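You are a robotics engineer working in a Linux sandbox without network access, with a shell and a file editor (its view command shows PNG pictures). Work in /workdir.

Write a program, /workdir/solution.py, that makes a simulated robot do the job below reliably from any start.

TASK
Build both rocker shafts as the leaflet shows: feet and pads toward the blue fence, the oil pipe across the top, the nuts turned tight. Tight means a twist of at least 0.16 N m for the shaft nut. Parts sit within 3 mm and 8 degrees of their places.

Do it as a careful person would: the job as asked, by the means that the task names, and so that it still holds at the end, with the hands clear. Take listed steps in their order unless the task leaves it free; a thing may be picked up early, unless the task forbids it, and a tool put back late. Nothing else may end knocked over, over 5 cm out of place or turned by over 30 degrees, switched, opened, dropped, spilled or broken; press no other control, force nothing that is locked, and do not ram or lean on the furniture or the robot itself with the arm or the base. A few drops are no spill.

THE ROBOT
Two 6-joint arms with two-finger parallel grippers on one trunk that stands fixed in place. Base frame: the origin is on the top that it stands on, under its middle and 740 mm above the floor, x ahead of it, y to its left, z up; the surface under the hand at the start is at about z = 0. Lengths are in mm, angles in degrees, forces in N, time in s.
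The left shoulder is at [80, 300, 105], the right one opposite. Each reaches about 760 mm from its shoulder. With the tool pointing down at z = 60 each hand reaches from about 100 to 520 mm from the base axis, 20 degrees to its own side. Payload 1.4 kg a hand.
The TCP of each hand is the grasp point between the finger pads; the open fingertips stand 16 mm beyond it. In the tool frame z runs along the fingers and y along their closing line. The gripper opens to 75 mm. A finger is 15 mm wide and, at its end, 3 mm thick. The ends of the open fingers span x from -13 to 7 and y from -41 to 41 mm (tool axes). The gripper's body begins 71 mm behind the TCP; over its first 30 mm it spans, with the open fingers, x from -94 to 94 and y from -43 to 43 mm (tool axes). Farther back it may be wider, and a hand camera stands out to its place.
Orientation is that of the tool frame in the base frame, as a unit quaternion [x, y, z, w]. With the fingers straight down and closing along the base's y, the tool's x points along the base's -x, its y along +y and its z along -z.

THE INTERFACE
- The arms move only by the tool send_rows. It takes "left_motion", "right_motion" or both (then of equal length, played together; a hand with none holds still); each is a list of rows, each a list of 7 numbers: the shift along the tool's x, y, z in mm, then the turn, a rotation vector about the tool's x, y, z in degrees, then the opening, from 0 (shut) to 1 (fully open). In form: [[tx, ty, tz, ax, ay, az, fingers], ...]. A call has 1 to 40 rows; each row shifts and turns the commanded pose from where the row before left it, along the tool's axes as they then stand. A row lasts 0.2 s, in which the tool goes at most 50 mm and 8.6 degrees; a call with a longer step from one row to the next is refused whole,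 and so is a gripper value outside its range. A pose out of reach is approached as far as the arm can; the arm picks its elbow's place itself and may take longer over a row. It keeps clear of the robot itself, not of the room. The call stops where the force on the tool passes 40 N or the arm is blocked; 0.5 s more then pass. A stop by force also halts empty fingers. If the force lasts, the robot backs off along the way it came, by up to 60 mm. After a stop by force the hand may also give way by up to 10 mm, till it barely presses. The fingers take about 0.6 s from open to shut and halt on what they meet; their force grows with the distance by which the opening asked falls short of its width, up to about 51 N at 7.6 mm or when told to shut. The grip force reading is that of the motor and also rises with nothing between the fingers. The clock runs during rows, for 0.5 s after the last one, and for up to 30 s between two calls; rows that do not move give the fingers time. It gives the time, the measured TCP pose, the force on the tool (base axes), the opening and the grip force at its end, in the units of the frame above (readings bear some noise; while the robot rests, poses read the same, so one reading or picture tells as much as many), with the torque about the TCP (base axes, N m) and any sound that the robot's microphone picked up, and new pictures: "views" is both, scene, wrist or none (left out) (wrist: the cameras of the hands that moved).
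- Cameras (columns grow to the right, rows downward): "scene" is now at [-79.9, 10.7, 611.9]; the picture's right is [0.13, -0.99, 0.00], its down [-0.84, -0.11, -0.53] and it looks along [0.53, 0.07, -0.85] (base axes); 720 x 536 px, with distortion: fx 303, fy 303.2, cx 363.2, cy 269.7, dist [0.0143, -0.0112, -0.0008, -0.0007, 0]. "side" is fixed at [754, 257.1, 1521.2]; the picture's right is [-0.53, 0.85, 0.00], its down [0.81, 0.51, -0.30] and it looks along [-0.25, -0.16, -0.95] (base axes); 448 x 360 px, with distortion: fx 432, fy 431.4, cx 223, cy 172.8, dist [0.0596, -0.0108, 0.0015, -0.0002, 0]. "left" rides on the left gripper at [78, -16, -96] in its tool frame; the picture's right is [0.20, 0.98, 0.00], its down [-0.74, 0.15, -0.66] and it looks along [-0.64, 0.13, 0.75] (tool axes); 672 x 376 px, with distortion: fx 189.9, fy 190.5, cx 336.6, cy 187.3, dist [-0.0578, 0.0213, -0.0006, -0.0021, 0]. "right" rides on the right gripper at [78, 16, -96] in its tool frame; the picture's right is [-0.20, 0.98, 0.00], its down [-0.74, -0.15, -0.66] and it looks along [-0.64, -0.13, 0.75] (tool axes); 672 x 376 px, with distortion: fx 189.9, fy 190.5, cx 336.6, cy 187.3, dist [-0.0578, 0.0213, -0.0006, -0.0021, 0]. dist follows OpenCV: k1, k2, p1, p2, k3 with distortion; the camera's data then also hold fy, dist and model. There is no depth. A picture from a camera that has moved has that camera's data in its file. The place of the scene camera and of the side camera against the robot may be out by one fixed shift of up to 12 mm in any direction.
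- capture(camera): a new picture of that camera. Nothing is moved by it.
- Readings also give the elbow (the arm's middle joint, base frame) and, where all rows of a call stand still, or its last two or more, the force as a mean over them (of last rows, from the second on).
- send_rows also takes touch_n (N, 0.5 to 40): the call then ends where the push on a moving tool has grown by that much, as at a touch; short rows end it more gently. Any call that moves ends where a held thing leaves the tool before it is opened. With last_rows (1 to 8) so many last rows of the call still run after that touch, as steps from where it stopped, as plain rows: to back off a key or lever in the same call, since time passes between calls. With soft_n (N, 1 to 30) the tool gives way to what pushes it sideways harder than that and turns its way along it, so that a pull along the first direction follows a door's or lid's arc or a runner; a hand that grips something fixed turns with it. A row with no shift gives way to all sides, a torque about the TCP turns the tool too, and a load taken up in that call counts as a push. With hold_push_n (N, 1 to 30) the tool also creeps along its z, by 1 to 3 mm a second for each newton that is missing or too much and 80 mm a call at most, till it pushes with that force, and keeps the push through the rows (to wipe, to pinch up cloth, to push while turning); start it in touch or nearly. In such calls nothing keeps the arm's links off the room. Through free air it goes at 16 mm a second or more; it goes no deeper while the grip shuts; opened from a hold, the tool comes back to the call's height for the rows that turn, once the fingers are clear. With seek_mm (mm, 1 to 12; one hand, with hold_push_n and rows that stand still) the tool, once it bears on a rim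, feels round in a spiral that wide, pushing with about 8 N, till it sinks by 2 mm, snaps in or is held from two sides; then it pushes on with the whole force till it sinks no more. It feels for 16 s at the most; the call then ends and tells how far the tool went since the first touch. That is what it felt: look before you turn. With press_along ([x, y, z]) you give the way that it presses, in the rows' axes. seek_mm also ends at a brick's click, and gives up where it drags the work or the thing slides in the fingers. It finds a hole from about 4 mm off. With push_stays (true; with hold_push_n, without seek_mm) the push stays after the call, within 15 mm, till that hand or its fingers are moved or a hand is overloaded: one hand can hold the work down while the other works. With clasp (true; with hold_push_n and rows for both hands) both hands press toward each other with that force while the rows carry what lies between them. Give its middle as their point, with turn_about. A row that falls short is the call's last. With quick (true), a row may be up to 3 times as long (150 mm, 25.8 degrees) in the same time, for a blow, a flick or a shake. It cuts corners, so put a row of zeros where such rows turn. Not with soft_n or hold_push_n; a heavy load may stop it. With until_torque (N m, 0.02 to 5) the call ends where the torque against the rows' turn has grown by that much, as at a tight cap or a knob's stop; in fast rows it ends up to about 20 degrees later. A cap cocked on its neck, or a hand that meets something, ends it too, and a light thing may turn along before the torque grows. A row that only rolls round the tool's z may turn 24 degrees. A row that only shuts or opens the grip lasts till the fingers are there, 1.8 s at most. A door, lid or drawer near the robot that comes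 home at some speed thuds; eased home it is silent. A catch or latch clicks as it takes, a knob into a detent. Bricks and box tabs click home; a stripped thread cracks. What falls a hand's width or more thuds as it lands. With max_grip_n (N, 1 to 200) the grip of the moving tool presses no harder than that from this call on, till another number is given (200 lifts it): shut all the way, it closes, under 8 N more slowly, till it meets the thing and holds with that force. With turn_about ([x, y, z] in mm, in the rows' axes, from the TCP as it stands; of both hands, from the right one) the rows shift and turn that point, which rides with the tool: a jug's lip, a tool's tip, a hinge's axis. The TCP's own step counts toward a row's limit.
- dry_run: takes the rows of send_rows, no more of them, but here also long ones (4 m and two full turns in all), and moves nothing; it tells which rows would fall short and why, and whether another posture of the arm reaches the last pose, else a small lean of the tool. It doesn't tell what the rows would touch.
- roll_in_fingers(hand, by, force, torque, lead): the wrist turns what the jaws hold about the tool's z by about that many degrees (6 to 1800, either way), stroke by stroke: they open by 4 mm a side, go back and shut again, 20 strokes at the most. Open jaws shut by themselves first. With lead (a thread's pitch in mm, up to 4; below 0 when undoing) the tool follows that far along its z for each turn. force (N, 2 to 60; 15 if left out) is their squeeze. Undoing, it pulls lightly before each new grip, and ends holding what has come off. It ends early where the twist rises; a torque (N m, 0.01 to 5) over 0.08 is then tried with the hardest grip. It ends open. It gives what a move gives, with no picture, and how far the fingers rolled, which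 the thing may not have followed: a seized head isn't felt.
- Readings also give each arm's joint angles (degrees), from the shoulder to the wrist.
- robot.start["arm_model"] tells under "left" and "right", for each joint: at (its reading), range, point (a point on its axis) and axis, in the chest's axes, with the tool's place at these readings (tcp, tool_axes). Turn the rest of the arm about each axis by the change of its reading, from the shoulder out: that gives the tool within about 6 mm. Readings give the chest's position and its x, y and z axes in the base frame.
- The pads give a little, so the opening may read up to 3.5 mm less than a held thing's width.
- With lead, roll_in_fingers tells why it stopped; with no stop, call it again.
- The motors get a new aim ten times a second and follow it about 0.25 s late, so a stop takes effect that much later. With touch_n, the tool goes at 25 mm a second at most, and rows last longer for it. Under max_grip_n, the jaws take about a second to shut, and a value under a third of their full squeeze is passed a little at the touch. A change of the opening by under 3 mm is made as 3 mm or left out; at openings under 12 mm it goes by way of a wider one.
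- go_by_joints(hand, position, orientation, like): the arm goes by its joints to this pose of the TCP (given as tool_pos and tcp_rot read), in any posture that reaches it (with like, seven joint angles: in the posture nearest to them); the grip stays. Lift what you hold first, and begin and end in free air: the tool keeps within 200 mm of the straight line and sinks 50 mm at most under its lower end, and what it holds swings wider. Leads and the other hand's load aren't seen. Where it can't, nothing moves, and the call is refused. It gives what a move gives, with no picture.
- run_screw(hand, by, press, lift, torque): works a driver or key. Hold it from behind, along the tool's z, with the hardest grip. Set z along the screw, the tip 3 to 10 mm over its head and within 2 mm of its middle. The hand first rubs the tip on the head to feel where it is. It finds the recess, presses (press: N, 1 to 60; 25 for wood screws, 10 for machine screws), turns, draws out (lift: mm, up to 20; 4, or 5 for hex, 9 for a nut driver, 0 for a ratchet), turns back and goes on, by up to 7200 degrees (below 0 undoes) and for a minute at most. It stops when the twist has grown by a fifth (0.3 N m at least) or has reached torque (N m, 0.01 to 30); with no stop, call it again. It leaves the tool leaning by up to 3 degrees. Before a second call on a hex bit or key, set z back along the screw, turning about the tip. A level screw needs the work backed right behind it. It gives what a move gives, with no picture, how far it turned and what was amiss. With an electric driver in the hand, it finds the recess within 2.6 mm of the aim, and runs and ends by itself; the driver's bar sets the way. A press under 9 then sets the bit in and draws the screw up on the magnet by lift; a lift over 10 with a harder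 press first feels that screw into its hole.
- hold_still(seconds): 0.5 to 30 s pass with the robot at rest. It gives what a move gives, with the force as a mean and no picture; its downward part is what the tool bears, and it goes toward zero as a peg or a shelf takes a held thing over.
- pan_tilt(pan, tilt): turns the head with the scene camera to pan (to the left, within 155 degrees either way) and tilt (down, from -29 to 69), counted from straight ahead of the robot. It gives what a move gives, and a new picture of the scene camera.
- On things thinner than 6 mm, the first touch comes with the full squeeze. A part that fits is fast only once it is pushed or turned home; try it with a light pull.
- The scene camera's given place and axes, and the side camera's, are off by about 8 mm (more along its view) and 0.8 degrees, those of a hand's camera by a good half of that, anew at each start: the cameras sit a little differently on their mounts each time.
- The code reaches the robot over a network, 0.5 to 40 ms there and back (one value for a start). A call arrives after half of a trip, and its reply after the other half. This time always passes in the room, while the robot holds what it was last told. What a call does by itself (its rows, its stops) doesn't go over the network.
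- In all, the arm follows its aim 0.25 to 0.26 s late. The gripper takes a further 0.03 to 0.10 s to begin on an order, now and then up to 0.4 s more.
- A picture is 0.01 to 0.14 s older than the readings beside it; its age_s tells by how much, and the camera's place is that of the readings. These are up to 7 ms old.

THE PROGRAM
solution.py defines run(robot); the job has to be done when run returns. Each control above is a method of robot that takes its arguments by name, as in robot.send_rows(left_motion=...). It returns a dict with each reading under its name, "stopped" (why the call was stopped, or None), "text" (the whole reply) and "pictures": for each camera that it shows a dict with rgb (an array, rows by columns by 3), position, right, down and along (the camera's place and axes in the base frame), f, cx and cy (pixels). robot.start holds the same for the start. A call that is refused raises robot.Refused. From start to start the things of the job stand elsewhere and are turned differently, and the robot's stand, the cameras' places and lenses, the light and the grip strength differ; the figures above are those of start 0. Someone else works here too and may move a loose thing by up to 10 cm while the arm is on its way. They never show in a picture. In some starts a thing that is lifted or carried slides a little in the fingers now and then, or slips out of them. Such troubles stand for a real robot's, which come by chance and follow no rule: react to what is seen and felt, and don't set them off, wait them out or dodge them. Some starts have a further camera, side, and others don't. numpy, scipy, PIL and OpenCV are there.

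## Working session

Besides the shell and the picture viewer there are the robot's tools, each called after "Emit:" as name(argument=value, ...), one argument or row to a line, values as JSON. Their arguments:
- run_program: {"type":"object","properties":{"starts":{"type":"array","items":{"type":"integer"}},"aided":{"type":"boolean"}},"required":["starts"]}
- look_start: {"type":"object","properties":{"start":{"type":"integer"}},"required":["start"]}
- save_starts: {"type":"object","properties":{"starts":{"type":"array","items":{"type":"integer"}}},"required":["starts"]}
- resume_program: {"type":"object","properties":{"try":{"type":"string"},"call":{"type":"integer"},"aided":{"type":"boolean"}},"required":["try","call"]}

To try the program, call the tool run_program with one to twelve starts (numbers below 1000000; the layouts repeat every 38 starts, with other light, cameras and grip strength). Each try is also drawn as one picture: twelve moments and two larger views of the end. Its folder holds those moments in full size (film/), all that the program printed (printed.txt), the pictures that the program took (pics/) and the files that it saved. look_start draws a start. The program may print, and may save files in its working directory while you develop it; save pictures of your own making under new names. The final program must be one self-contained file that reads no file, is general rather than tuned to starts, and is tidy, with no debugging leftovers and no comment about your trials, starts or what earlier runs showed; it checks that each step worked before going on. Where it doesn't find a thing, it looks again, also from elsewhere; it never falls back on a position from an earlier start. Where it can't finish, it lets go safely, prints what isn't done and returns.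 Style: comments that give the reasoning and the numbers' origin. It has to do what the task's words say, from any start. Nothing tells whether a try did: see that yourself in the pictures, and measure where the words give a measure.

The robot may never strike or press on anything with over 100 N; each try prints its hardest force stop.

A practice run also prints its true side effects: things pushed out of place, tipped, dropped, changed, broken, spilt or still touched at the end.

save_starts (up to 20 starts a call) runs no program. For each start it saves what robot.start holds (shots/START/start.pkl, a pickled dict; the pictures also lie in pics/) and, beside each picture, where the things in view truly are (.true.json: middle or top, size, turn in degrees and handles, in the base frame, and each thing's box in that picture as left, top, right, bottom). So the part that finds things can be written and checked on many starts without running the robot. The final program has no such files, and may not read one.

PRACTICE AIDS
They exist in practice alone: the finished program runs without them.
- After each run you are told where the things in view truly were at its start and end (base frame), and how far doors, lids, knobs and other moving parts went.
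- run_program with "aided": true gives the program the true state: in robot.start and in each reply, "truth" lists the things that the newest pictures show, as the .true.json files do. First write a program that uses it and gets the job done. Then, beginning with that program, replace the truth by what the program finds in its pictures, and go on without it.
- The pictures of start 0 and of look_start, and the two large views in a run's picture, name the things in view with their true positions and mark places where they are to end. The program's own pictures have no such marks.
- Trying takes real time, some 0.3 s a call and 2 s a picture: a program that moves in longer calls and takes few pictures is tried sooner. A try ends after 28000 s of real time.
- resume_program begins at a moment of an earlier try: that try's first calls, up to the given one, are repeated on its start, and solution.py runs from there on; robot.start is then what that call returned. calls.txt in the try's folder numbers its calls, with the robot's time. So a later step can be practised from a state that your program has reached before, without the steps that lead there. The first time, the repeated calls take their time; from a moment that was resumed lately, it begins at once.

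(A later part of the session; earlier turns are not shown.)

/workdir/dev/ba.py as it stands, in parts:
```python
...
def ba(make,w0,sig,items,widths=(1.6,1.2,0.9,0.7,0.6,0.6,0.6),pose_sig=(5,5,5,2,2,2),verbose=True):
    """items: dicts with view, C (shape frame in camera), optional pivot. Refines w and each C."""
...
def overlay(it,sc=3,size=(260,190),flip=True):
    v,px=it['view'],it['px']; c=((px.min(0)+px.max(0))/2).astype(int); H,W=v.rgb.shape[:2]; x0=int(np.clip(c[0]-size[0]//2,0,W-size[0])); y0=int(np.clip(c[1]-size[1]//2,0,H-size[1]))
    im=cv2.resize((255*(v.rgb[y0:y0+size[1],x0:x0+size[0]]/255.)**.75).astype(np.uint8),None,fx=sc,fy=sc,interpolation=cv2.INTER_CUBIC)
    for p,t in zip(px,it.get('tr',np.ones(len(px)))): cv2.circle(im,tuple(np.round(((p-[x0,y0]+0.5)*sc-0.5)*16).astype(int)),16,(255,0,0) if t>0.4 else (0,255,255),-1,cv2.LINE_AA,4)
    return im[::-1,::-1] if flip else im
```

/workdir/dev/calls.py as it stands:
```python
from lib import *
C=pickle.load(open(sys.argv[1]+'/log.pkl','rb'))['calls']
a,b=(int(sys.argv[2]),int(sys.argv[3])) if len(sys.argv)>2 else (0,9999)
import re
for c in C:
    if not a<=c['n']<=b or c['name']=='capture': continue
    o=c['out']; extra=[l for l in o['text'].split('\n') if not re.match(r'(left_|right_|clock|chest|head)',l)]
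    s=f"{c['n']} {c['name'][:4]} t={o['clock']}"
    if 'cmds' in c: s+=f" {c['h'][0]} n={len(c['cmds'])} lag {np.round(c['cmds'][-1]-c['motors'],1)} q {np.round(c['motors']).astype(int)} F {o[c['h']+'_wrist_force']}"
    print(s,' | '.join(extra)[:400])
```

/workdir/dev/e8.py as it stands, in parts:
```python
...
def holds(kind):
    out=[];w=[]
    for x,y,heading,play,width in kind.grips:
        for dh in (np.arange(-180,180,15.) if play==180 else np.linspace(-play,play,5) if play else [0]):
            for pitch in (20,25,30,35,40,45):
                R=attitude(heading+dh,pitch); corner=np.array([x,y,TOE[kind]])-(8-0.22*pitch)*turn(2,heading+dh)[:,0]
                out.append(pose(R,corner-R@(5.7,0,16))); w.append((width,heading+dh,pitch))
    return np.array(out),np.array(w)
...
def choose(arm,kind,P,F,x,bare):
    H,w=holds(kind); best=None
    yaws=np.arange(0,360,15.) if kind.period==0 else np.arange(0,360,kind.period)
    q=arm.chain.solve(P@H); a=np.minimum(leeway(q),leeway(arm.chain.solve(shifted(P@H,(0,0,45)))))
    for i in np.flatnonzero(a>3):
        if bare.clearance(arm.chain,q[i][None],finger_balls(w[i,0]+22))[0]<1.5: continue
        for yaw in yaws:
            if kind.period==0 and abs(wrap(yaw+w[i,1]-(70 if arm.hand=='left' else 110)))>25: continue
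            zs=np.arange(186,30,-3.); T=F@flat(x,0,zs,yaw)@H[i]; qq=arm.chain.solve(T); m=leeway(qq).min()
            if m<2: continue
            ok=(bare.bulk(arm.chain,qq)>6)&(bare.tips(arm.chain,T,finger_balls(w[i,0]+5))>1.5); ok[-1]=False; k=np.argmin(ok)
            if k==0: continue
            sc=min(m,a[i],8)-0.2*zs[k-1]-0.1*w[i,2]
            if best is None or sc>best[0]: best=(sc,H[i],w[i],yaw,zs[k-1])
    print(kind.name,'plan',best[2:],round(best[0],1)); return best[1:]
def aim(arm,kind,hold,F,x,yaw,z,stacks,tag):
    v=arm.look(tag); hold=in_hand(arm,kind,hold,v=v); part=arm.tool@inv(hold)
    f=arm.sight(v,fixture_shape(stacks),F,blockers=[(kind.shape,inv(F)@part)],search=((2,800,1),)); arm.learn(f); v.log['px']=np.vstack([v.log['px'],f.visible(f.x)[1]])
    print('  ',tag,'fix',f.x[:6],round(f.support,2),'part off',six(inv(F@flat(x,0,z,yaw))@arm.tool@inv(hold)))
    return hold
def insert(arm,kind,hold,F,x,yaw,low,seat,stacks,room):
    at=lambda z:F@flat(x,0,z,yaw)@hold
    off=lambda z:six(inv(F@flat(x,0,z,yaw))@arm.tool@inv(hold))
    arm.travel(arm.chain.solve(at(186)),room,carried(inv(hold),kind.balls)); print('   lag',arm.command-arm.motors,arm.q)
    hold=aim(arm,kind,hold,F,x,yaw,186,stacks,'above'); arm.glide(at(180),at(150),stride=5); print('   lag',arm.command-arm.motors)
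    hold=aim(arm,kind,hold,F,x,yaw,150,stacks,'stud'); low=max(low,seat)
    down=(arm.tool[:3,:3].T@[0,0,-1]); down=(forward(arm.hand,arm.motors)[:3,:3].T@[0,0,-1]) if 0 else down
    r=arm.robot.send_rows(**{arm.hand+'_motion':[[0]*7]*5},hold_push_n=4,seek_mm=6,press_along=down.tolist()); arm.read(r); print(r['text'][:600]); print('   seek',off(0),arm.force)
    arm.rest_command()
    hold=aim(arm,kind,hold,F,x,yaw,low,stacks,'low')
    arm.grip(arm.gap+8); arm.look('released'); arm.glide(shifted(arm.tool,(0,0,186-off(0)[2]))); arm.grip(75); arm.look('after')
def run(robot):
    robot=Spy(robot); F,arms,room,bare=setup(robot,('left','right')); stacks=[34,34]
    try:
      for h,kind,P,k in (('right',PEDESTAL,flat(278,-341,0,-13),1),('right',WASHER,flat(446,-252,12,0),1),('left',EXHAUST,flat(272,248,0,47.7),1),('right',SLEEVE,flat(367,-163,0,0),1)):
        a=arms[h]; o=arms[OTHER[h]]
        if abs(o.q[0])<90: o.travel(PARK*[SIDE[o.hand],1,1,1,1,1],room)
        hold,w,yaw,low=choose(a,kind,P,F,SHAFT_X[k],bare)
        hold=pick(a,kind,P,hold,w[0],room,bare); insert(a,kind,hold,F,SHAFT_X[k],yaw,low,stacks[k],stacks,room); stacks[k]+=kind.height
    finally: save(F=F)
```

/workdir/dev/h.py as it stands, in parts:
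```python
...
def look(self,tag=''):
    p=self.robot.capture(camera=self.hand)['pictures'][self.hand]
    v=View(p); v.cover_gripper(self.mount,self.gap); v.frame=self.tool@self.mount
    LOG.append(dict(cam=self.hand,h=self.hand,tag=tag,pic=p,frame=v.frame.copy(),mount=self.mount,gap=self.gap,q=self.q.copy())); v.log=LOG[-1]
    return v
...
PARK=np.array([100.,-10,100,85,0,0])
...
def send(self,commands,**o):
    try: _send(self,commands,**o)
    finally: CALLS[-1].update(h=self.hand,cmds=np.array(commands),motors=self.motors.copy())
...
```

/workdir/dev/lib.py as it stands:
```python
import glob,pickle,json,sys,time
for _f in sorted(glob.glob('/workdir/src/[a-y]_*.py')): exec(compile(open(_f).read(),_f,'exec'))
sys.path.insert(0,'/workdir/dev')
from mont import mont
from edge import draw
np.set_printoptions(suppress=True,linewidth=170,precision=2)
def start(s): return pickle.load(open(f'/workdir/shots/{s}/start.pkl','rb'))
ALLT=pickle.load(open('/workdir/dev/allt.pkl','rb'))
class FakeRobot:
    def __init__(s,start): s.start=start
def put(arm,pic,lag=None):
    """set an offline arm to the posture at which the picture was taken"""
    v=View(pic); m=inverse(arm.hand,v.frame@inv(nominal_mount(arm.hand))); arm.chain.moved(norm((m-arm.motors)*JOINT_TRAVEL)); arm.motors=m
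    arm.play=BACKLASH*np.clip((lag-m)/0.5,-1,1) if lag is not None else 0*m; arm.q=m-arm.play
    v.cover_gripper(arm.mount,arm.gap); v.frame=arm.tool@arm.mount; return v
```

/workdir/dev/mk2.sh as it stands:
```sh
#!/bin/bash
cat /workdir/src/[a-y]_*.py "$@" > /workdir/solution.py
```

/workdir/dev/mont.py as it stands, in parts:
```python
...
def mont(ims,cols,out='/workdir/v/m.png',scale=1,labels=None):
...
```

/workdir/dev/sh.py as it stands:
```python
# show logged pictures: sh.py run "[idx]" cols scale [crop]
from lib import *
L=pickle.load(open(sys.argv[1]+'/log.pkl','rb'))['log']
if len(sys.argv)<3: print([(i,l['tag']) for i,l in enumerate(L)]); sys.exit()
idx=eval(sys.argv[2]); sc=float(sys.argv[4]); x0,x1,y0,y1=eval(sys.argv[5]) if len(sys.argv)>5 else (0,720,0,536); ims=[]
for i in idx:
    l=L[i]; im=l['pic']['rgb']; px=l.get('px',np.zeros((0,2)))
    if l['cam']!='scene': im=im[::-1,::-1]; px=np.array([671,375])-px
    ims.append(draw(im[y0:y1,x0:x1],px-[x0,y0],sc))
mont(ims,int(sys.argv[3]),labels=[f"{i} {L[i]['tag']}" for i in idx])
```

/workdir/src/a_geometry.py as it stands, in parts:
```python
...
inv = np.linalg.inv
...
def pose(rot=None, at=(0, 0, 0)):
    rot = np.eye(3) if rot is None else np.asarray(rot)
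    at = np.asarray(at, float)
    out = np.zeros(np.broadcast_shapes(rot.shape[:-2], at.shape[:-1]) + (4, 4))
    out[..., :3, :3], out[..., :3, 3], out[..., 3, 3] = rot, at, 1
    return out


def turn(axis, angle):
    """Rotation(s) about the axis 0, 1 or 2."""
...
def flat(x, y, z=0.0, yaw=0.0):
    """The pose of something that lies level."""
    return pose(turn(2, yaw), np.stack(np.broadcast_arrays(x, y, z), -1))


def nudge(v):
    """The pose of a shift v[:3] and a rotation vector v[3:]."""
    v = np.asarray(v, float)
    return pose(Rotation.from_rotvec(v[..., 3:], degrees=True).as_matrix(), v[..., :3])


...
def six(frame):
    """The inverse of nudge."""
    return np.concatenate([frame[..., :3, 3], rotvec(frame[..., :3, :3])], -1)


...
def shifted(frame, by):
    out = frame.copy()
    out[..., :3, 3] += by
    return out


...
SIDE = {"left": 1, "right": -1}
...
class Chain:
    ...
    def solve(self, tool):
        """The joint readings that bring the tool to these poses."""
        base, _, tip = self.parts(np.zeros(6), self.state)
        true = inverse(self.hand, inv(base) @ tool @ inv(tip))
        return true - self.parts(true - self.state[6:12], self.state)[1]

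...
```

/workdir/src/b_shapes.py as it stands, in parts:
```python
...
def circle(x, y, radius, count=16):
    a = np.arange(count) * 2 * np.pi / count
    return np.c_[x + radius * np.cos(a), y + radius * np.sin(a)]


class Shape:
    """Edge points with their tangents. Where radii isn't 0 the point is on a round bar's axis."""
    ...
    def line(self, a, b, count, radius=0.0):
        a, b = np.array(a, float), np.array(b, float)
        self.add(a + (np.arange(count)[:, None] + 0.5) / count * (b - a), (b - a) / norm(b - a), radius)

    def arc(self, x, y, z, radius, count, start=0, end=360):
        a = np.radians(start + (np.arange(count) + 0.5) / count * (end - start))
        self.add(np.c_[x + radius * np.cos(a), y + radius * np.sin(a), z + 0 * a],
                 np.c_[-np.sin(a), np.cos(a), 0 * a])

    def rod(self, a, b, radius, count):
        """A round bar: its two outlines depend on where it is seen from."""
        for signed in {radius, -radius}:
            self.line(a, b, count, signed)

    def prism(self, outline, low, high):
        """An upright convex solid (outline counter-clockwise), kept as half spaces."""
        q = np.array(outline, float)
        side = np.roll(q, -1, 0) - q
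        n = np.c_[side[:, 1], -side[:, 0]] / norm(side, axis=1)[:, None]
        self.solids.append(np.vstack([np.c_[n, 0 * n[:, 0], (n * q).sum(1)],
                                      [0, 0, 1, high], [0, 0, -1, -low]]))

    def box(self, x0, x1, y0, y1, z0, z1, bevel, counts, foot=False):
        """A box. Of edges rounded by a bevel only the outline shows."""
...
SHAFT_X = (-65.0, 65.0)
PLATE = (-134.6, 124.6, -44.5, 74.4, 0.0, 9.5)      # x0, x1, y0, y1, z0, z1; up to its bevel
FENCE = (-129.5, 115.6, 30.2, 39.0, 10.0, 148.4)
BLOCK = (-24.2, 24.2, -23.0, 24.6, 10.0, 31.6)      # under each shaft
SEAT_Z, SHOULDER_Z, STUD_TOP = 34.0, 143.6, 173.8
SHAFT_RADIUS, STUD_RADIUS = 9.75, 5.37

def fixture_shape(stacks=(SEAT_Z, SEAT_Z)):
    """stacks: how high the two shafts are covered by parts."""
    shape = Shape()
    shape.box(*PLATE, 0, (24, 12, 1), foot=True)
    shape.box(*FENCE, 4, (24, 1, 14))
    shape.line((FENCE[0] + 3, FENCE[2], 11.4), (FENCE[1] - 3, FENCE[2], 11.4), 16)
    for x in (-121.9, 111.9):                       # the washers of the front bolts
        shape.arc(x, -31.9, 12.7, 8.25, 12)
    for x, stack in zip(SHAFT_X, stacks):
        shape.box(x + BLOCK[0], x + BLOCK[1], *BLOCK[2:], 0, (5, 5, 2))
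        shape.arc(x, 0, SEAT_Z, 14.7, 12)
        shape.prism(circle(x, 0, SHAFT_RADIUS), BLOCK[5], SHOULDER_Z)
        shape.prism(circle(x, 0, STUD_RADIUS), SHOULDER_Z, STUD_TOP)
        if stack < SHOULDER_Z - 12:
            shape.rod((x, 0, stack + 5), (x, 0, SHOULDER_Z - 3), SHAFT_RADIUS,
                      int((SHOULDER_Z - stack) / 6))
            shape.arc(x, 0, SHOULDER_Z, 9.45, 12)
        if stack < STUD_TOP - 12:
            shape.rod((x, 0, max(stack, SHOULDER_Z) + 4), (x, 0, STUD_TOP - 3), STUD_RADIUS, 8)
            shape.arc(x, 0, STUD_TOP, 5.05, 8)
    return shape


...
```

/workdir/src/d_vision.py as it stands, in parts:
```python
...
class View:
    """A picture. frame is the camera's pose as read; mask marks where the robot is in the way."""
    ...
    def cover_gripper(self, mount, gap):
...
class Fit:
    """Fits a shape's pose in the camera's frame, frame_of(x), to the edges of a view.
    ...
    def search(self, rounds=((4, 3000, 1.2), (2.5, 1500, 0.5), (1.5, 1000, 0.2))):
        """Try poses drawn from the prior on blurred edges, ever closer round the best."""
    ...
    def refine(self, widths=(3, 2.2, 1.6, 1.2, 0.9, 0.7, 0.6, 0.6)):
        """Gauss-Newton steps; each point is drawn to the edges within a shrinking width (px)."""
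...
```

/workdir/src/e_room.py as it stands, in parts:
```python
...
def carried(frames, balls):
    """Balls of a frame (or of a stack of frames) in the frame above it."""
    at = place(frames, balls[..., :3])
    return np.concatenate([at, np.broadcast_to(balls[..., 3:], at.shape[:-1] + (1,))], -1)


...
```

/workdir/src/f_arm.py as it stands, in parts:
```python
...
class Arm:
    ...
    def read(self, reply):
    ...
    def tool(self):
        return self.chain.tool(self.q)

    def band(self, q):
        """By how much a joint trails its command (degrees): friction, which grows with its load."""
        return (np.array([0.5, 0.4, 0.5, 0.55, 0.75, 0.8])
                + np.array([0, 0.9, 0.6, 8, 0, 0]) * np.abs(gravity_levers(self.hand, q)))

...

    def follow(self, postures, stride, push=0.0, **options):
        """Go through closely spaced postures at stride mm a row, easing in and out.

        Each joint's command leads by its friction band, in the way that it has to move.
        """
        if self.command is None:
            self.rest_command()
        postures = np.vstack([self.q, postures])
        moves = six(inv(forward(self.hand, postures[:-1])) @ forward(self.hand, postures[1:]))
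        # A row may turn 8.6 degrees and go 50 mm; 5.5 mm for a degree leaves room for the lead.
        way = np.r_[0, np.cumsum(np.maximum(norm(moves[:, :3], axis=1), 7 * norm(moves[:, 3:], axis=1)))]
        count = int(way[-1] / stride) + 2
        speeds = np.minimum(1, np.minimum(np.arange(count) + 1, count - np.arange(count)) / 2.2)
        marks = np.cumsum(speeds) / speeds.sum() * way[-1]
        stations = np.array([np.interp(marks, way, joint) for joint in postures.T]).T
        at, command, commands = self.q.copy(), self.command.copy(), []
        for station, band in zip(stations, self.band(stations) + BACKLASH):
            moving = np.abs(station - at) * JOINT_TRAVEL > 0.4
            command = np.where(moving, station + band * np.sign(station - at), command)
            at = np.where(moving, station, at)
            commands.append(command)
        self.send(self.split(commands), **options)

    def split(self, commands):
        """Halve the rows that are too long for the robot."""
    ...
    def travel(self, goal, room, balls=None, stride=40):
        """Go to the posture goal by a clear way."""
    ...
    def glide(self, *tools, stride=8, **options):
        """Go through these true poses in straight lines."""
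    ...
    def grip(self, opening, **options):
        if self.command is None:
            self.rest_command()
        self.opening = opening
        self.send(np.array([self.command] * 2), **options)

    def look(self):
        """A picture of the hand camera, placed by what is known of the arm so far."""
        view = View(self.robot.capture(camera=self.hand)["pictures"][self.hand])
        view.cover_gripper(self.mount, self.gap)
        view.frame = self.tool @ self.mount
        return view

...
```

```bash
cd /workdir/dev && cat > fix3.py <<'EOF'
from ba import *
def make(px0,px1,py0,py1,pz0,pz1,fx0,fx1,fy0,fy1,fz,fb,ff,bx,by0,by1,bz,bb,boss_r,boss_z,sr,sz,sr2,tr,tz,tr2,wx0,wx1,wy,wz,wr):
    s=Shape(); s.box(px0,px1,py0,py1,pz0,pz1,0,(24,12,1),foot=True); s.box(fx0,fx1,fy0,fy1,12,fz,fb,(24,1,14))
    s.line((fx0+3,fy0,ff),(fx1-3,fy0,ff),16)
    for x in (wx0,wx1): s.arc(x,wy,wz,wr,12)
    for x in SHAFT_X:
        s.box(x-bx,x+bx,by0,by1,12,bz,0,(5,5,2)); s.arc(x,0,boss_z,boss_r,12)
        s.prism(circle(x,0,sr),bz,sz); s.prism(circle(x,0,tr),sz,tz)
        s.rod((x,0,45),(x,0,142),sr,17); s.arc(x,0,sz,sr2,12); s.rod((x,0,150),(x,0,173),tr,8); s.arc(x,0,tz,tr2,8)
    return s
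w0=dict(px0=-134.6,px1=124.6,py0=-44.5,py1=74.4,pz0=1.5,pz1=11.5,fx0=-129.5,fx1=115.6,fy0=30.2,fy1=39,fz=150.8,fb=4,ff=13.5,bx=24.2,by0=-23,by1=24.6,bz=34,bb=0,boss_r=14.7,boss_z=39.5,sr=9.75,sz=146,sr2=9.45,tr=5.37,tz=176.2,tr2=5.05,wx0=-121.9,wx1=111.9,wy=-31.9,wz=15.1,wr=8.25)
items=[]
for r in ('012_start0','013_start0','010_start0','011_start0'):
    try: D=pickle.load(open(f'../runs/{r}/log.pkl','rb'))
    except Exception as e: continue
    for l in D['log']:
        if l['tag']!='cal': continue
        v=View(l['pic']); v.cover_gripper(l['mount'],l['gap']); C=l['frame']; F=D['F']
        f=Fit(v,fixture_shape(),lambda x:inv(C@nudge(x))@F,[8,8,8,2,2,2]).search(((6,4000,1.2),(4,2000,0.5),(2.5,1500,0.25),(1.5,1000,0.1))).refine()
        if f.support>0.68: items.append(dict(view=v,C=f.frame_of(f.x)@flat(0,0,-2.4)))
print(len(items))
w=ba(make,w0,dict(sz=0.01,fb=1),items)
w=ba(make,w,dict(sz=0.01,fb=1),items,widths=(0.7,0.6,0.6))
mont([overlay(items[i],2,(330,250)) for i in (0,2,4,5,7,9)],3)
EOF
python3 fix3.py
```

```text
30
sup 0.76 rms 0.48 px0=-135.10 px1=124.94 py0=-44.44 py1=75.19 pz0=2.09 pz1=11.67 fx0=-129.85 fx1=115.69 fy0=30.07 fy1=38.78 fz=151.17 fb=4.31 ff=14.14 bx=24.22 by0=-22.81 by1=24.49 bz=34.04 bb=0.00 boss_r=15.78 boss_z=37.81 sr=9.83 sz=146.00 sr2=8.20 tr=4.74 tz=175.62 tr2=1.50 wx0=-122.06 wx1=112.01 wy=-32.12 wz=15.36 wr=8.24
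sup 0.76 rms 0.47 px0=-135.13 px1=124.92 py0=-44.45 py1=75.21 pz0=2.19 pz1=11.77 fx0=-129.88 fx1=115.68 fy0=30.06 fy1=38.78 fz=151.27 fb=4.32 ff=14.25 bx=24.23 by0=-22.82 by1=24.51 bz=34.13 bb=0.00 boss_r=15.27 boss_z=37.23 sr=9.83 sz=146.00 sr2=7.84 tr=4.83 tz=175.70 tr2=0.50 wx0=-122.09 wx1=112.00 wy=-32.12 wz=15.44 wr=8.25
```

View /workdir/v/m.png

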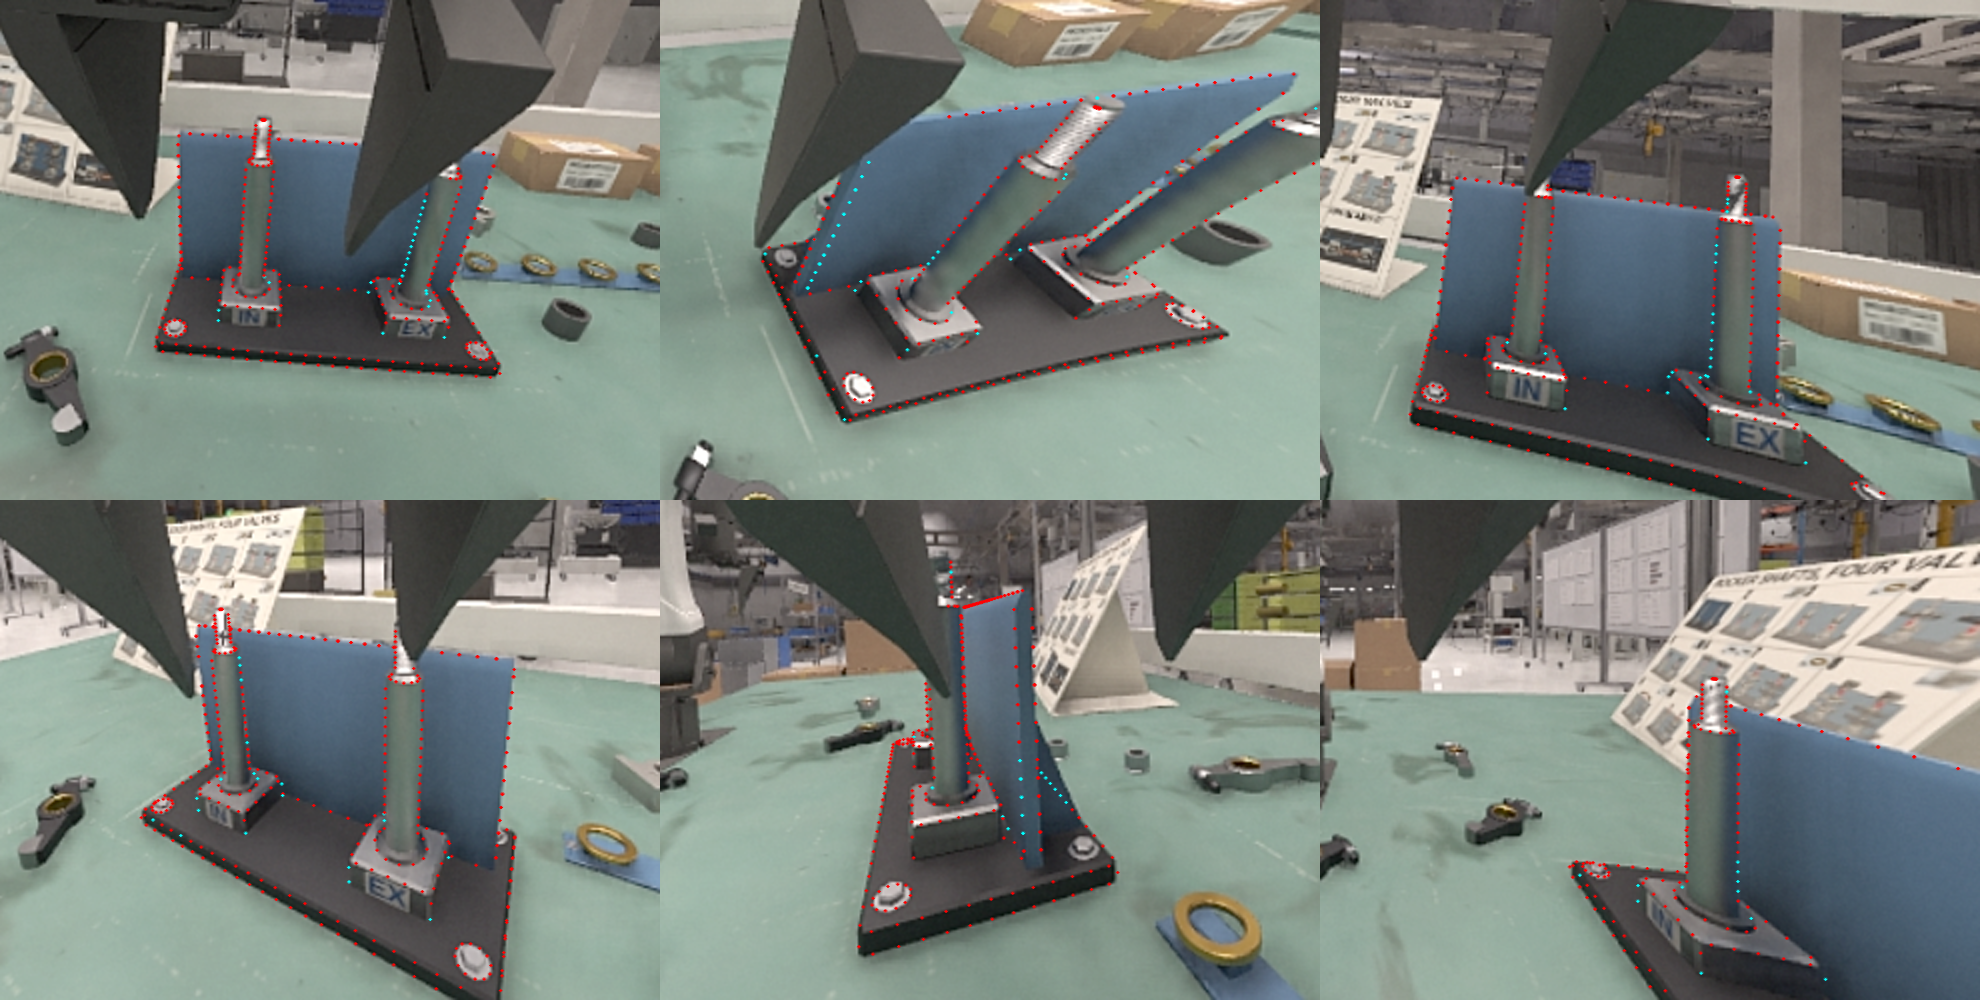

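```bash
cd /workdir && python3 - <<'EOF'
import re
p='src/b_shapes.py'; s=open(p).read()
s=s.replace("PLATE = (-134.6, 124.6, -44.5, 74.4, 0.0, 9.5)      # x0, x1, y0, y1, z0, z1; up to its bevel","PLATE = (-135.1, 124.9, -44.4, 75.2, 2.1, 11.7)     # x0, x1, y0, y1, z0, z1; between its bevels")
s=s.replace("FENCE = (-129.5, 115.6, 30.2, 39.0, 10.0, 148.4)","FENCE = (-129.8, 115.7, 30.1, 38.9, 12.0, 151.1)")
s=s.replace("BLOCK = (-24.2, 24.2, -23.0, 24.6, 10.0, 31.6) ","BLOCK = (-24.2, 24.2, -22.8, 24.5, 12.0, 34.1) ")
s=s.replace("34.0, 143.6, 173.8","40.0, 146.0, 176.1").replace("9.75, 5.37","9.8, 5.37")
s=s.replace("FENCE[2], 11.4), (FENCE[1] - 3, FENCE[2], 11.4)","FENCE[2], 14.2), (FENCE[1] - 3, FENCE[2], 14.2)")
s=s.replace("(-121.9, 111.9):   ","(-122.0, 112.0):   ").replace("shape.arc(x, -31.9, 12.7, 8.25, 12)","shape.arc(x, -32.1, 15.4, 8.25, 12)")
s=s.replace("shape.arc(x, 0, SEAT_Z, 14.7, 12)","shape.arc(x, 0, 36.8, 15, 12)               # the foot of the boss that the parts sit on")
s=s.replace("shape.box(*FENCE, 4, (24, 1, 14))","shape.box(*FENCE, 4.2, (24, 1, 14))")
open(p,'w').write(s)
p='src/f_arm.py'; s=open(p).read()
s=s.replace("def follow(self, postures, stride, push=0.0, **options):","def follow(self, postures, stride, rest=3, **options):")
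s=s.replace("self.send(self.split(commands), **options)\n\n    def split","self.send(self.split(commands + [command] * rest), **options)\n\n    def split")
s=s.replace("np.array([0.5, 0.4, 0.5, 0.55, 0.75, 0.8])","np.array([0.35, 0.4, 0.5, 0.45, 0.6, 0.55])").replace("np.array([0, 0.9, 0.6, 8, 0, 0])","np.array([0, 0.9, 0.6, 4, 0, 0])")
s=s.replace('''        view = View(self.robot.capture(camera=self.hand)["pictures"][self.hand])
''','''        view = View(self.robot.capture(camera=self.hand)["pictures"][self.hand])
''')
open(p,'w').write(s)
s=open('dev/e8.py').read()
a=s.index('def insert'); 
s=s[:a].replace("np.arange(186,30,-3.)","np.arange(190,30,-3.)").replace("(20,25,30,35,40,45)","(20,25,30,35,40)")+'''def insert(arm,kind,hold,F,x,yaw,low,seat,stacks,room):
    rng=np.random.default_rng(int(seat)); head=np.degrees(np.arctan2(*(flat(0,0,0,yaw)@hold)[1::-1,2]))
    def at(z,d=0,tilt=0,e=(0,0)): return F@flat(x+e[0],e[1],z,head)@pose(turn(1,-tilt),(-d,0,0))@flat(0,0,0,yaw-head)@hold
    off=lambda z:six(inv(F@flat(x,0,z,head))@arm.tool@inv(hold)@flat(0,0,0,head-yaw))
    arm.travel(arm.chain.solve(at(188,0,4)),room,carried(inv(hold),kind.balls)); print('   lag',arm.command-arm.motors,off(188))
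    hold=aim(arm,kind,hold,F,x,yaw,188,stacks,'above'); arm.glide(at(182,0,4),at(170,0,4),at(156,1.5,6),stride=6)
    S=SHOULDER_Z
    for k in range(6):
        if k<1: hold=aim(arm,kind,hold,F,x,yaw,156,stacks,'stud')
        e=rng.normal(size=2)*(1.2 if k else 0)
        arm.glide(at(S+3,2.5,7,e),at(S-5,2.5,7,e),at(S-7,-4,7,e),at(S-14,-2,0,e),at(S-20,0,0,e),stride=4)
        print('   try',e,off(S-20),arm.force)
        if k<5: arm.glide(at(S+4,0,0),at(156,1.5,6),stride=6)
    low=max(low,seat); arm.glide(at(low),stride=8); print('   low',low,off(low),arm.force)
    hold=aim(arm,kind,hold,F,x,yaw,low,stacks,'low')
    arm.grip(arm.gap+8); arm.look('released'); arm.glide(shifted(arm.tool,(0,0,186-off(0)[2]))); arm.grip(75); arm.look('after')
'''+s[s.index('def run'):].replace("stacks=[34,34]","stacks=[40,40]").replace("o.travel(PARK*[SIDE[o.hand],1,1,1,1,1],room)","o.travel(PARK*[SIDE[o.hand],1,1,1,1,1],room); o.command=None")
open('dev/e9.py','w').write(s)
EOF
dev/mk2.sh dev/h.py dev/e9.py
```

```text
(no output)
```

Emit:
run_program(
  starts=[0],
)

```text
start 0: the program crashed; ended at 145 s after 52 calls; force stops 1, the hardest at 40 N; side effects: none; picture: runs/014_start0/film.png
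truly, at the start (base frame, mm): shaft pedestal middle [134.0, -130.0, 11.0], turned -16.0 degrees; thrust washer middle [450.0, -127.0, 14.0], turned -90.0 degrees; inlet rocker middle [592.0, -18.0, 8.0], turned 168.0 degrees; spacer sleeve middle [536.0, -386.0, 12.0], turned -102.0 degrees; inlet rocker middle [264.0, 412.0, 8.0], turned 99.0 degrees; thrust washer middle [450.0, -189.0, 14.0], turned -90.0 degrees; shaft pedestal middle [183.0, -224.0, 11.0], turned -79.0 degrees; shaft pedestal middle [553.0, -175.0, 11.0], turned 27.0 degrees; thrust washer middle [450.0, -251.0, 14.0], turned -90.0 degrees; exhaust rocker middle [99.0, 154.0, 8.0], turned 36.0 degrees; spacer sleeve middle [372.0, -162.0, 12.0], turned 86.0 degrees; exhaust rocker middle [279.0, 248.0, 8.0], turned 47.0 degrees; thrust washer middle [450.0, -313.0, 14.0], turned -90.0 degrees; shaft pedestal middle [282.0, -332.0, 11.0], turned -14.0 degrees; oil pipe middle [170.0, -12.0, 12.0], turned 139.0 degrees; shaft nut middle [523.0, 48.0, 8.0], turned -61.0 degrees
truly, at the end (base frame, mm): shaft pedestal middle [134.0, -130.0, 11.0], turned -16.0 degrees; thrust washer middle [450.0, -127.0, 14.0], turned -90.0 degrees; inlet rocker middle [592.0, -18.0, 8.0], turned 168.0 degrees; spacer sleeve middle [536.0, -386.0, 12.0], turned -102.0 degrees; inlet rocker middle [264.0, 412.0, 8.0], turned 99.0 degrees; thrust washer middle [450.0, -189.0, 14.0], turned -90.0 degrees; shaft pedestal middle [183.0, -224.0, 11.0], turned -79.0 degrees; shaft pedestal middle [553.0, -175.0, 11.0], turned 27.0 degrees; thrust washer middle [450.0, -251.0, 14.0], turned -90.0 degrees; exhaust rocker middle [99.0, 154.0, 8.0], turned 36.0 degrees; spacer sleeve middle [372.0, -162.0, 12.0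], turned 86.0 degrees; exhaust rocker middle [279.0, 248.0, 8.0], turned 47.0 degrees; thrust washer middle [450.0, -313.0, 14.0], turned -90.0 degrees; shaft pedestal middle [365.0, -14.0, 149.0], turned -89.0 degrees; oil pipe middle [170.0, -12.0, 12.0], turned 139.0 degrees; shaft nut middle [523.0, 48.0, 8.0], turned -61.0 degrees
.58 0.75 1.37]
   lag [-0.02  0.78 -1.1   0.01  1.39  0.31] [-5.4   0.32 -5.38 -0.62 -2.78  0.54]
  in hand [-0.14 -0.35 -0.12 -1.74  0.53 -0.52] sup 0.73 sd [0.48 1.32 0.27 0.61 0.79 1.3 ]
   above fix [ 0.44  1.51  0.55 -0.08 -0.1  -0.01] 0.67 part off [-2.9  -5.64 -6.26  1.   -0.48  0.08]
  in hand [ 0.53 -0.75  3.46 -2.15  3.89  0.27] sup 0.73 sd [0.85 2.23 0.23 0.56 0.7  1.92]
   stud fix [ 0.04 -0.16  0.72 -0.01 -0.    0.01] 0.7 part off [ 0.56 -2.7  -1.07  3.29  2.05  0.5 ]
   try [-0. -0.] [-2.44  1.95 15.3   1.09 -1.46  0.72] [1.3 4.2 7.3]
   try [-0.91  0.92] [-2.41  2.15 14.74  0.6  -1.44  0.79] [0.3 3.4 7.7]
   try [-1.25 -1.23] [-2.45  1.87 15.39  0.67 -1.47  0.78] [1.7 2.6 7.1]
   try [-0.47  1.67] [-1.43  1.15 15.54  0.74 -1.31  0.83] [-0.8  4.1  8.1]
   try [-1.1  -0.84] [-2.55  2.01 14.67  0.73 -1.51  0.72] [0.5 0.2 5. ]
   try [0.23 0.17] [-2.04  1.19 14.8   0.73 -1.49  0.87] [0.8 2.  6. ]
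   low 70.0 [ 2.14  0.45 62.3   2.59 -6.69  0.05] [-15.4  -1.8  26.1]
  in hand [-0.78 -0.26 -3.75 -3.12 -4.01  0.15] sup 0.78 sd [0.5  1.37 0.18 0.53 0.72 1.45]
   low fix [ 0.94  0.37 -0.5  -0.4  -0.05  0.09] 0.46 part off [-0.82  0.92 58.04  3.99 -2.22  0.25]
Traceback (most recent call last):
  File "solution.py", line 1184, in run
    hold=pick(a,kind,P,hold,w[0],room,bare); insert(a,kind,hold,F,SHAFT_X[k],yaw,low,stacks[k],stacks,room); stacks[k]+=kind.height
                                             ~~~~~~^^^^^^^^^^^^^^^^^^^^^^^^^^^^^^^^^^^^^^^^^^^^^^^^^^^^^^^^
  File "solution.py", line 1176, in insert
    arm.grip(arm.gap+8); arm.look('released'); arm.glide(shifted(arm.tool,(0,0,186-off(0)[2]))); arm.grip(75); arm.look('after')
    ~~~~~~~~^^^^^^^^^^^
  File "solution.py", line 1040, in grip
    self.send(np.array([self.command] * 2), **options)
    ~~~~~~~~~^^^^^^^^^^^^^^^^^^^^^^^^^^^^^^^^^^^^^^^^^
  File "solution.py", line 1113, in send
    try: _send(self,commands,**o)
         ~~~~~^^^^^^^^^^^^^^^^^^^
  File "solution.py", line 964, in send
    raise Trouble("the %s arm was stopped: %s" % (self.hand, reply["stopped"]))
<run_path>.Trouble: the right arm was stopped: stopped in row 2 (right hand): the force on the tool passed its limit at 40 N (the readings are from after the stop); the commanded pose is now the measured one
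```

```bash
cd /workdir/dev && cut -c1-150 ../runs/014_start0/printed.txt | grep -v "in hand"
```

```text
left [[0.79, 3.6], [0.78, 2.4], [0.75, 2.1], [0.7, 0.5], [0.77, 0.2]]
right [[0.78, 10.4], [0.73, 2.3], [0.78, 1.0], [0.75, 1.7], [0.74, 0.7]]
pedestal plan (array([34., 81., 40.]), np.int64(0), np.float64(70.0)) -10.0
pedestal hover [ 0.59  0.1   0.75 -0.04  0.04 -0.02 -1.23 -0.77  0.04] 0.72
  grasp [ 0.21  0.58  0.19 -0.01 -0.12  0.03  0.78  0.37 -0.31] 0.75 off [ 0.38  1.38  0.29 -0.34 -0.11 -0.34]
  gap 32.8
   lag [-0.02  0.78 -1.1   0.01  1.39  0.31] [-5.4   0.32 -5.38 -0.62 -2.78  0.54]
   above fix [ 0.44  1.51  0.55 -0.08 -0.1  -0.01] 0.67 part off [-2.9  -5.64 -6.26  1.   -0.48  0.08]
   stud fix [ 0.04 -0.16  0.72 -0.01 -0.    0.01] 0.7 part off [ 0.56 -2.7  -1.07  3.29  2.05  0.5 ]
   try [-0. -0.] [-2.44  1.95 15.3   1.09 -1.46  0.72] [1.3 4.2 7.3]
   try [-0.91  0.92] [-2.41  2.15 14.74  0.6  -1.44  0.79] [0.3 3.4 7.7]
   try [-1.25 -1.23] [-2.45  1.87 15.39  0.67 -1.47  0.78] [1.7 2.6 7.1]
   try [-0.47  1.67] [-1.43  1.15 15.54  0.74 -1.31  0.83] [-0.8  4.1  8.1]
   try [-1.1  -0.84] [-2.55  2.01 14.67  0.73 -1.51  0.72] [0.5 0.2 5. ]
   try [0.23 0.17] [-2.04  1.19 14.8   0.73 -1.49  0.87] [0.8 2.  6. ]
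   low 70.0 [ 2.14  0.45 62.3   2.59 -6.69  0.05] [-15.4  -1.8  26.1]
   low fix [ 0.94  0.37 -0.5  -0.4  -0.05  0.09] 0.46 part off [-0.82  0.92 58.04  3.99 -2.22  0.25]
Traceback (most recent call last):
  File "solution.py", line 1184, in run
    hold=pick(a,kind,P,hold,w[0],room,bare); insert(a,kind,hold,F,SHAFT_X[k],yaw,low,stacks[k],stacks,room); stacks[k]+=kind.height
                                             ~~~~~~^^^^^^^^^^^^^^^^^^^^^^^^^^^^^^^^^^^^^^^^^^^^^^^^^^^^^^^^
  File "solution.py", line 1176, in insert
    arm.grip(arm.gap+8); arm.look('released'); arm.glide(shifted(arm.tool,(0,0,186-off(0)[2]))); arm.grip(75); arm.look('after')
    ~~~~~~~~^^^^^^^^^^^
  File "solution.py", line 1040, in grip
    self.send(np.array([self.command] * 2), **options)
    ~~~~~~~~~^^^^^^^^^^^^^^^^^^^^^^^^^^^^^^^^^^^^^^^^^
  File "solution.py", line 1113, in send
    try: _send(self,commands,**o)
         ~~~~~^^^^^^^^^^^^^^^^^^^
  File "solution.py", line 964, in send
    raise Trouble("the %s arm was stopped: %s" % (self.hand, reply["stopped"]))
<run_path>.Trouble: the right arm was stopped: stopped in row 2 (right hand): the force on the tool passed its limit at 40 N (the readings are from af
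```

```bash
cd /workdir/dev && python3 calls.py ../runs/014_start0 26 60 | cut -c1-130; python3 sh.py ../runs/014_start0 "[11,12,13,14,15]" 3 3 "(260,420,110,270)"
```

```text
26 send t=71.7 r n=14 lag [-0.2  0.4  1.   0.2 -0.8 -0.5] q [-30  -4 125  68 -39 -93] F [1.2, 0.9, 1.5] right joints allow a turn 
27 send t=72.8 r n=2 lag [-0.2  0.4  1.   0.3 -0.8 -0.5] q [-30  -4 126  68 -39 -93] F [1.4, 0.5, 1.6] right joints allow a turn a
29 send t=75.4 r n=10 lag [-0.4  0.7  0.7 -0.5 -0.6 -0.4] q [-30   0 133  56 -40 -93] F [1.0, -0.2, 2.8] right joints allow a turn
31 send t=76.6 r n=2 lag [-0.4  0.8  0.7 -0.3 -0.6 -0.5] q [-30   0 133  56 -40 -93] F [-0.1, -0.2, 2.8] right joints allow a turn
32 send t=79.1 r n=10 lag [-0.5 -0.6 -1.4  0.9 -0.6 -0.6] q [-30  -5 126  67 -40 -93] F [-1.0, 0.4, -3.8] right joints allow a tur
34 send t=84.0 r n=21 lag [-0.   0.8 -1.1  0.   1.4  0.3] q [55 15 76 67 39 60] F [-3.3, -6.0, -4.7] right joints allow a turn abo
36 send t=87.0 r n=12 lag [ 0.3 -1.7  0.9 -1.   0.5 -0.6] q [56 12 88 55 44 59] F [3.4, 6.3, 2.2] right joints allow a turn about 
38 send t=93.9 r n=31 lag [ 0.   0.5  1.5 -1.  -1.5  1. ] q [56 14 88 55 43 59] F [1.3, 4.2, 7.3] right joints allow a turn about 
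39 send t=97.2 r n=14 lag [ 0.9 -2.4  0.6 -0.4  2.   0.4] q [57 15 88 55 47 59] F [5.2, 6.4, -0.6] right joints allow a turn about
40 send t=103.1 r n=27 lag [-0.1  0.4  1.6 -1.4 -1.7  1. ] q [56 14 88 55 43 58] F [0.3, 3.4, 7.7] right joints allow a turn about
41 send t=106.4 r n=14 lag [ 0.7 -1.4  0.2 -0.2  1.7  0.6] q [57 14 88 55 47 59] F [3.9, 5.3, 0.9] right joints allow a turn about
42 send t=112.2 r n=26 lag [ 0.2  0.3  1.7 -1.2 -1.6  1.3] q [56 14 88 55 43 58] F [1.7, 2.6, 7.1] right joints allow a turn about
43 send t=115.5 r n=14 lag [ 0.5 -1.7  0.8 -0.9  1.2  0.4] q [58 14 88 56 48 59] F [3.0, 4.5, 1.0] right joints allow a turn about
44 send t=121.2 r n=26 lag [ 0.   0.6  1.5 -1.3 -1.4  1.1] q [55 14 88 55 43 58] F [-0.8, 4.1, 8.1] right joints allow a turn abou
45 send t=124.5 r n=14 lag [ 0.9 -2.2  0.4 -0.3  2.1  0.4] q [57 15 88 55 47 59] F [5.7, 4.3, -0.4] right joints allow a turn abou
46 send t=130.5 r n=27 lag [ 0.1  0.4  1.5 -1.1 -1.6  1.2] q [56 14 88 55 43 59] F [0.5, 0.2, 5.0] right joints allow a turn about
47 send t=133.8 r n=14 lag [ 0.9 -2.1  0.2 -0.   1.8  0.5] q [57 14 88 55 47 59] F [4.4, 5.6, 0.1] right joints allow a turn about
48 send t=139.7 r n=27 lag [ 0.   0.5  1.5 -1.  -1.6  1.2] q [56 14 88 55 43 58] F [0.8, 2.0, 6.0] right joints allow a turn about
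49 send t=142.8 r n=13 lag [-2.4  6.9  4.3 -4.1 -5.9  1.1] q [57 11 96 46 48 58] F [-15.4, -1.8, 26.1] right joints allow a turn a
51 send t=143.8 right joints allow a turn about the tool's z of: [60.0, -180.0] | stops so far: 1, the hardest at 40 N | stopped i
52 go_b t=144.6 r n=2 lag [-0.6  0.6  0.5 -0.6 -2.2  1. ] q [ 55  18 100  42  44  58] F [0.1, 1.0, 0.2] stops so far: 1, the harde
```

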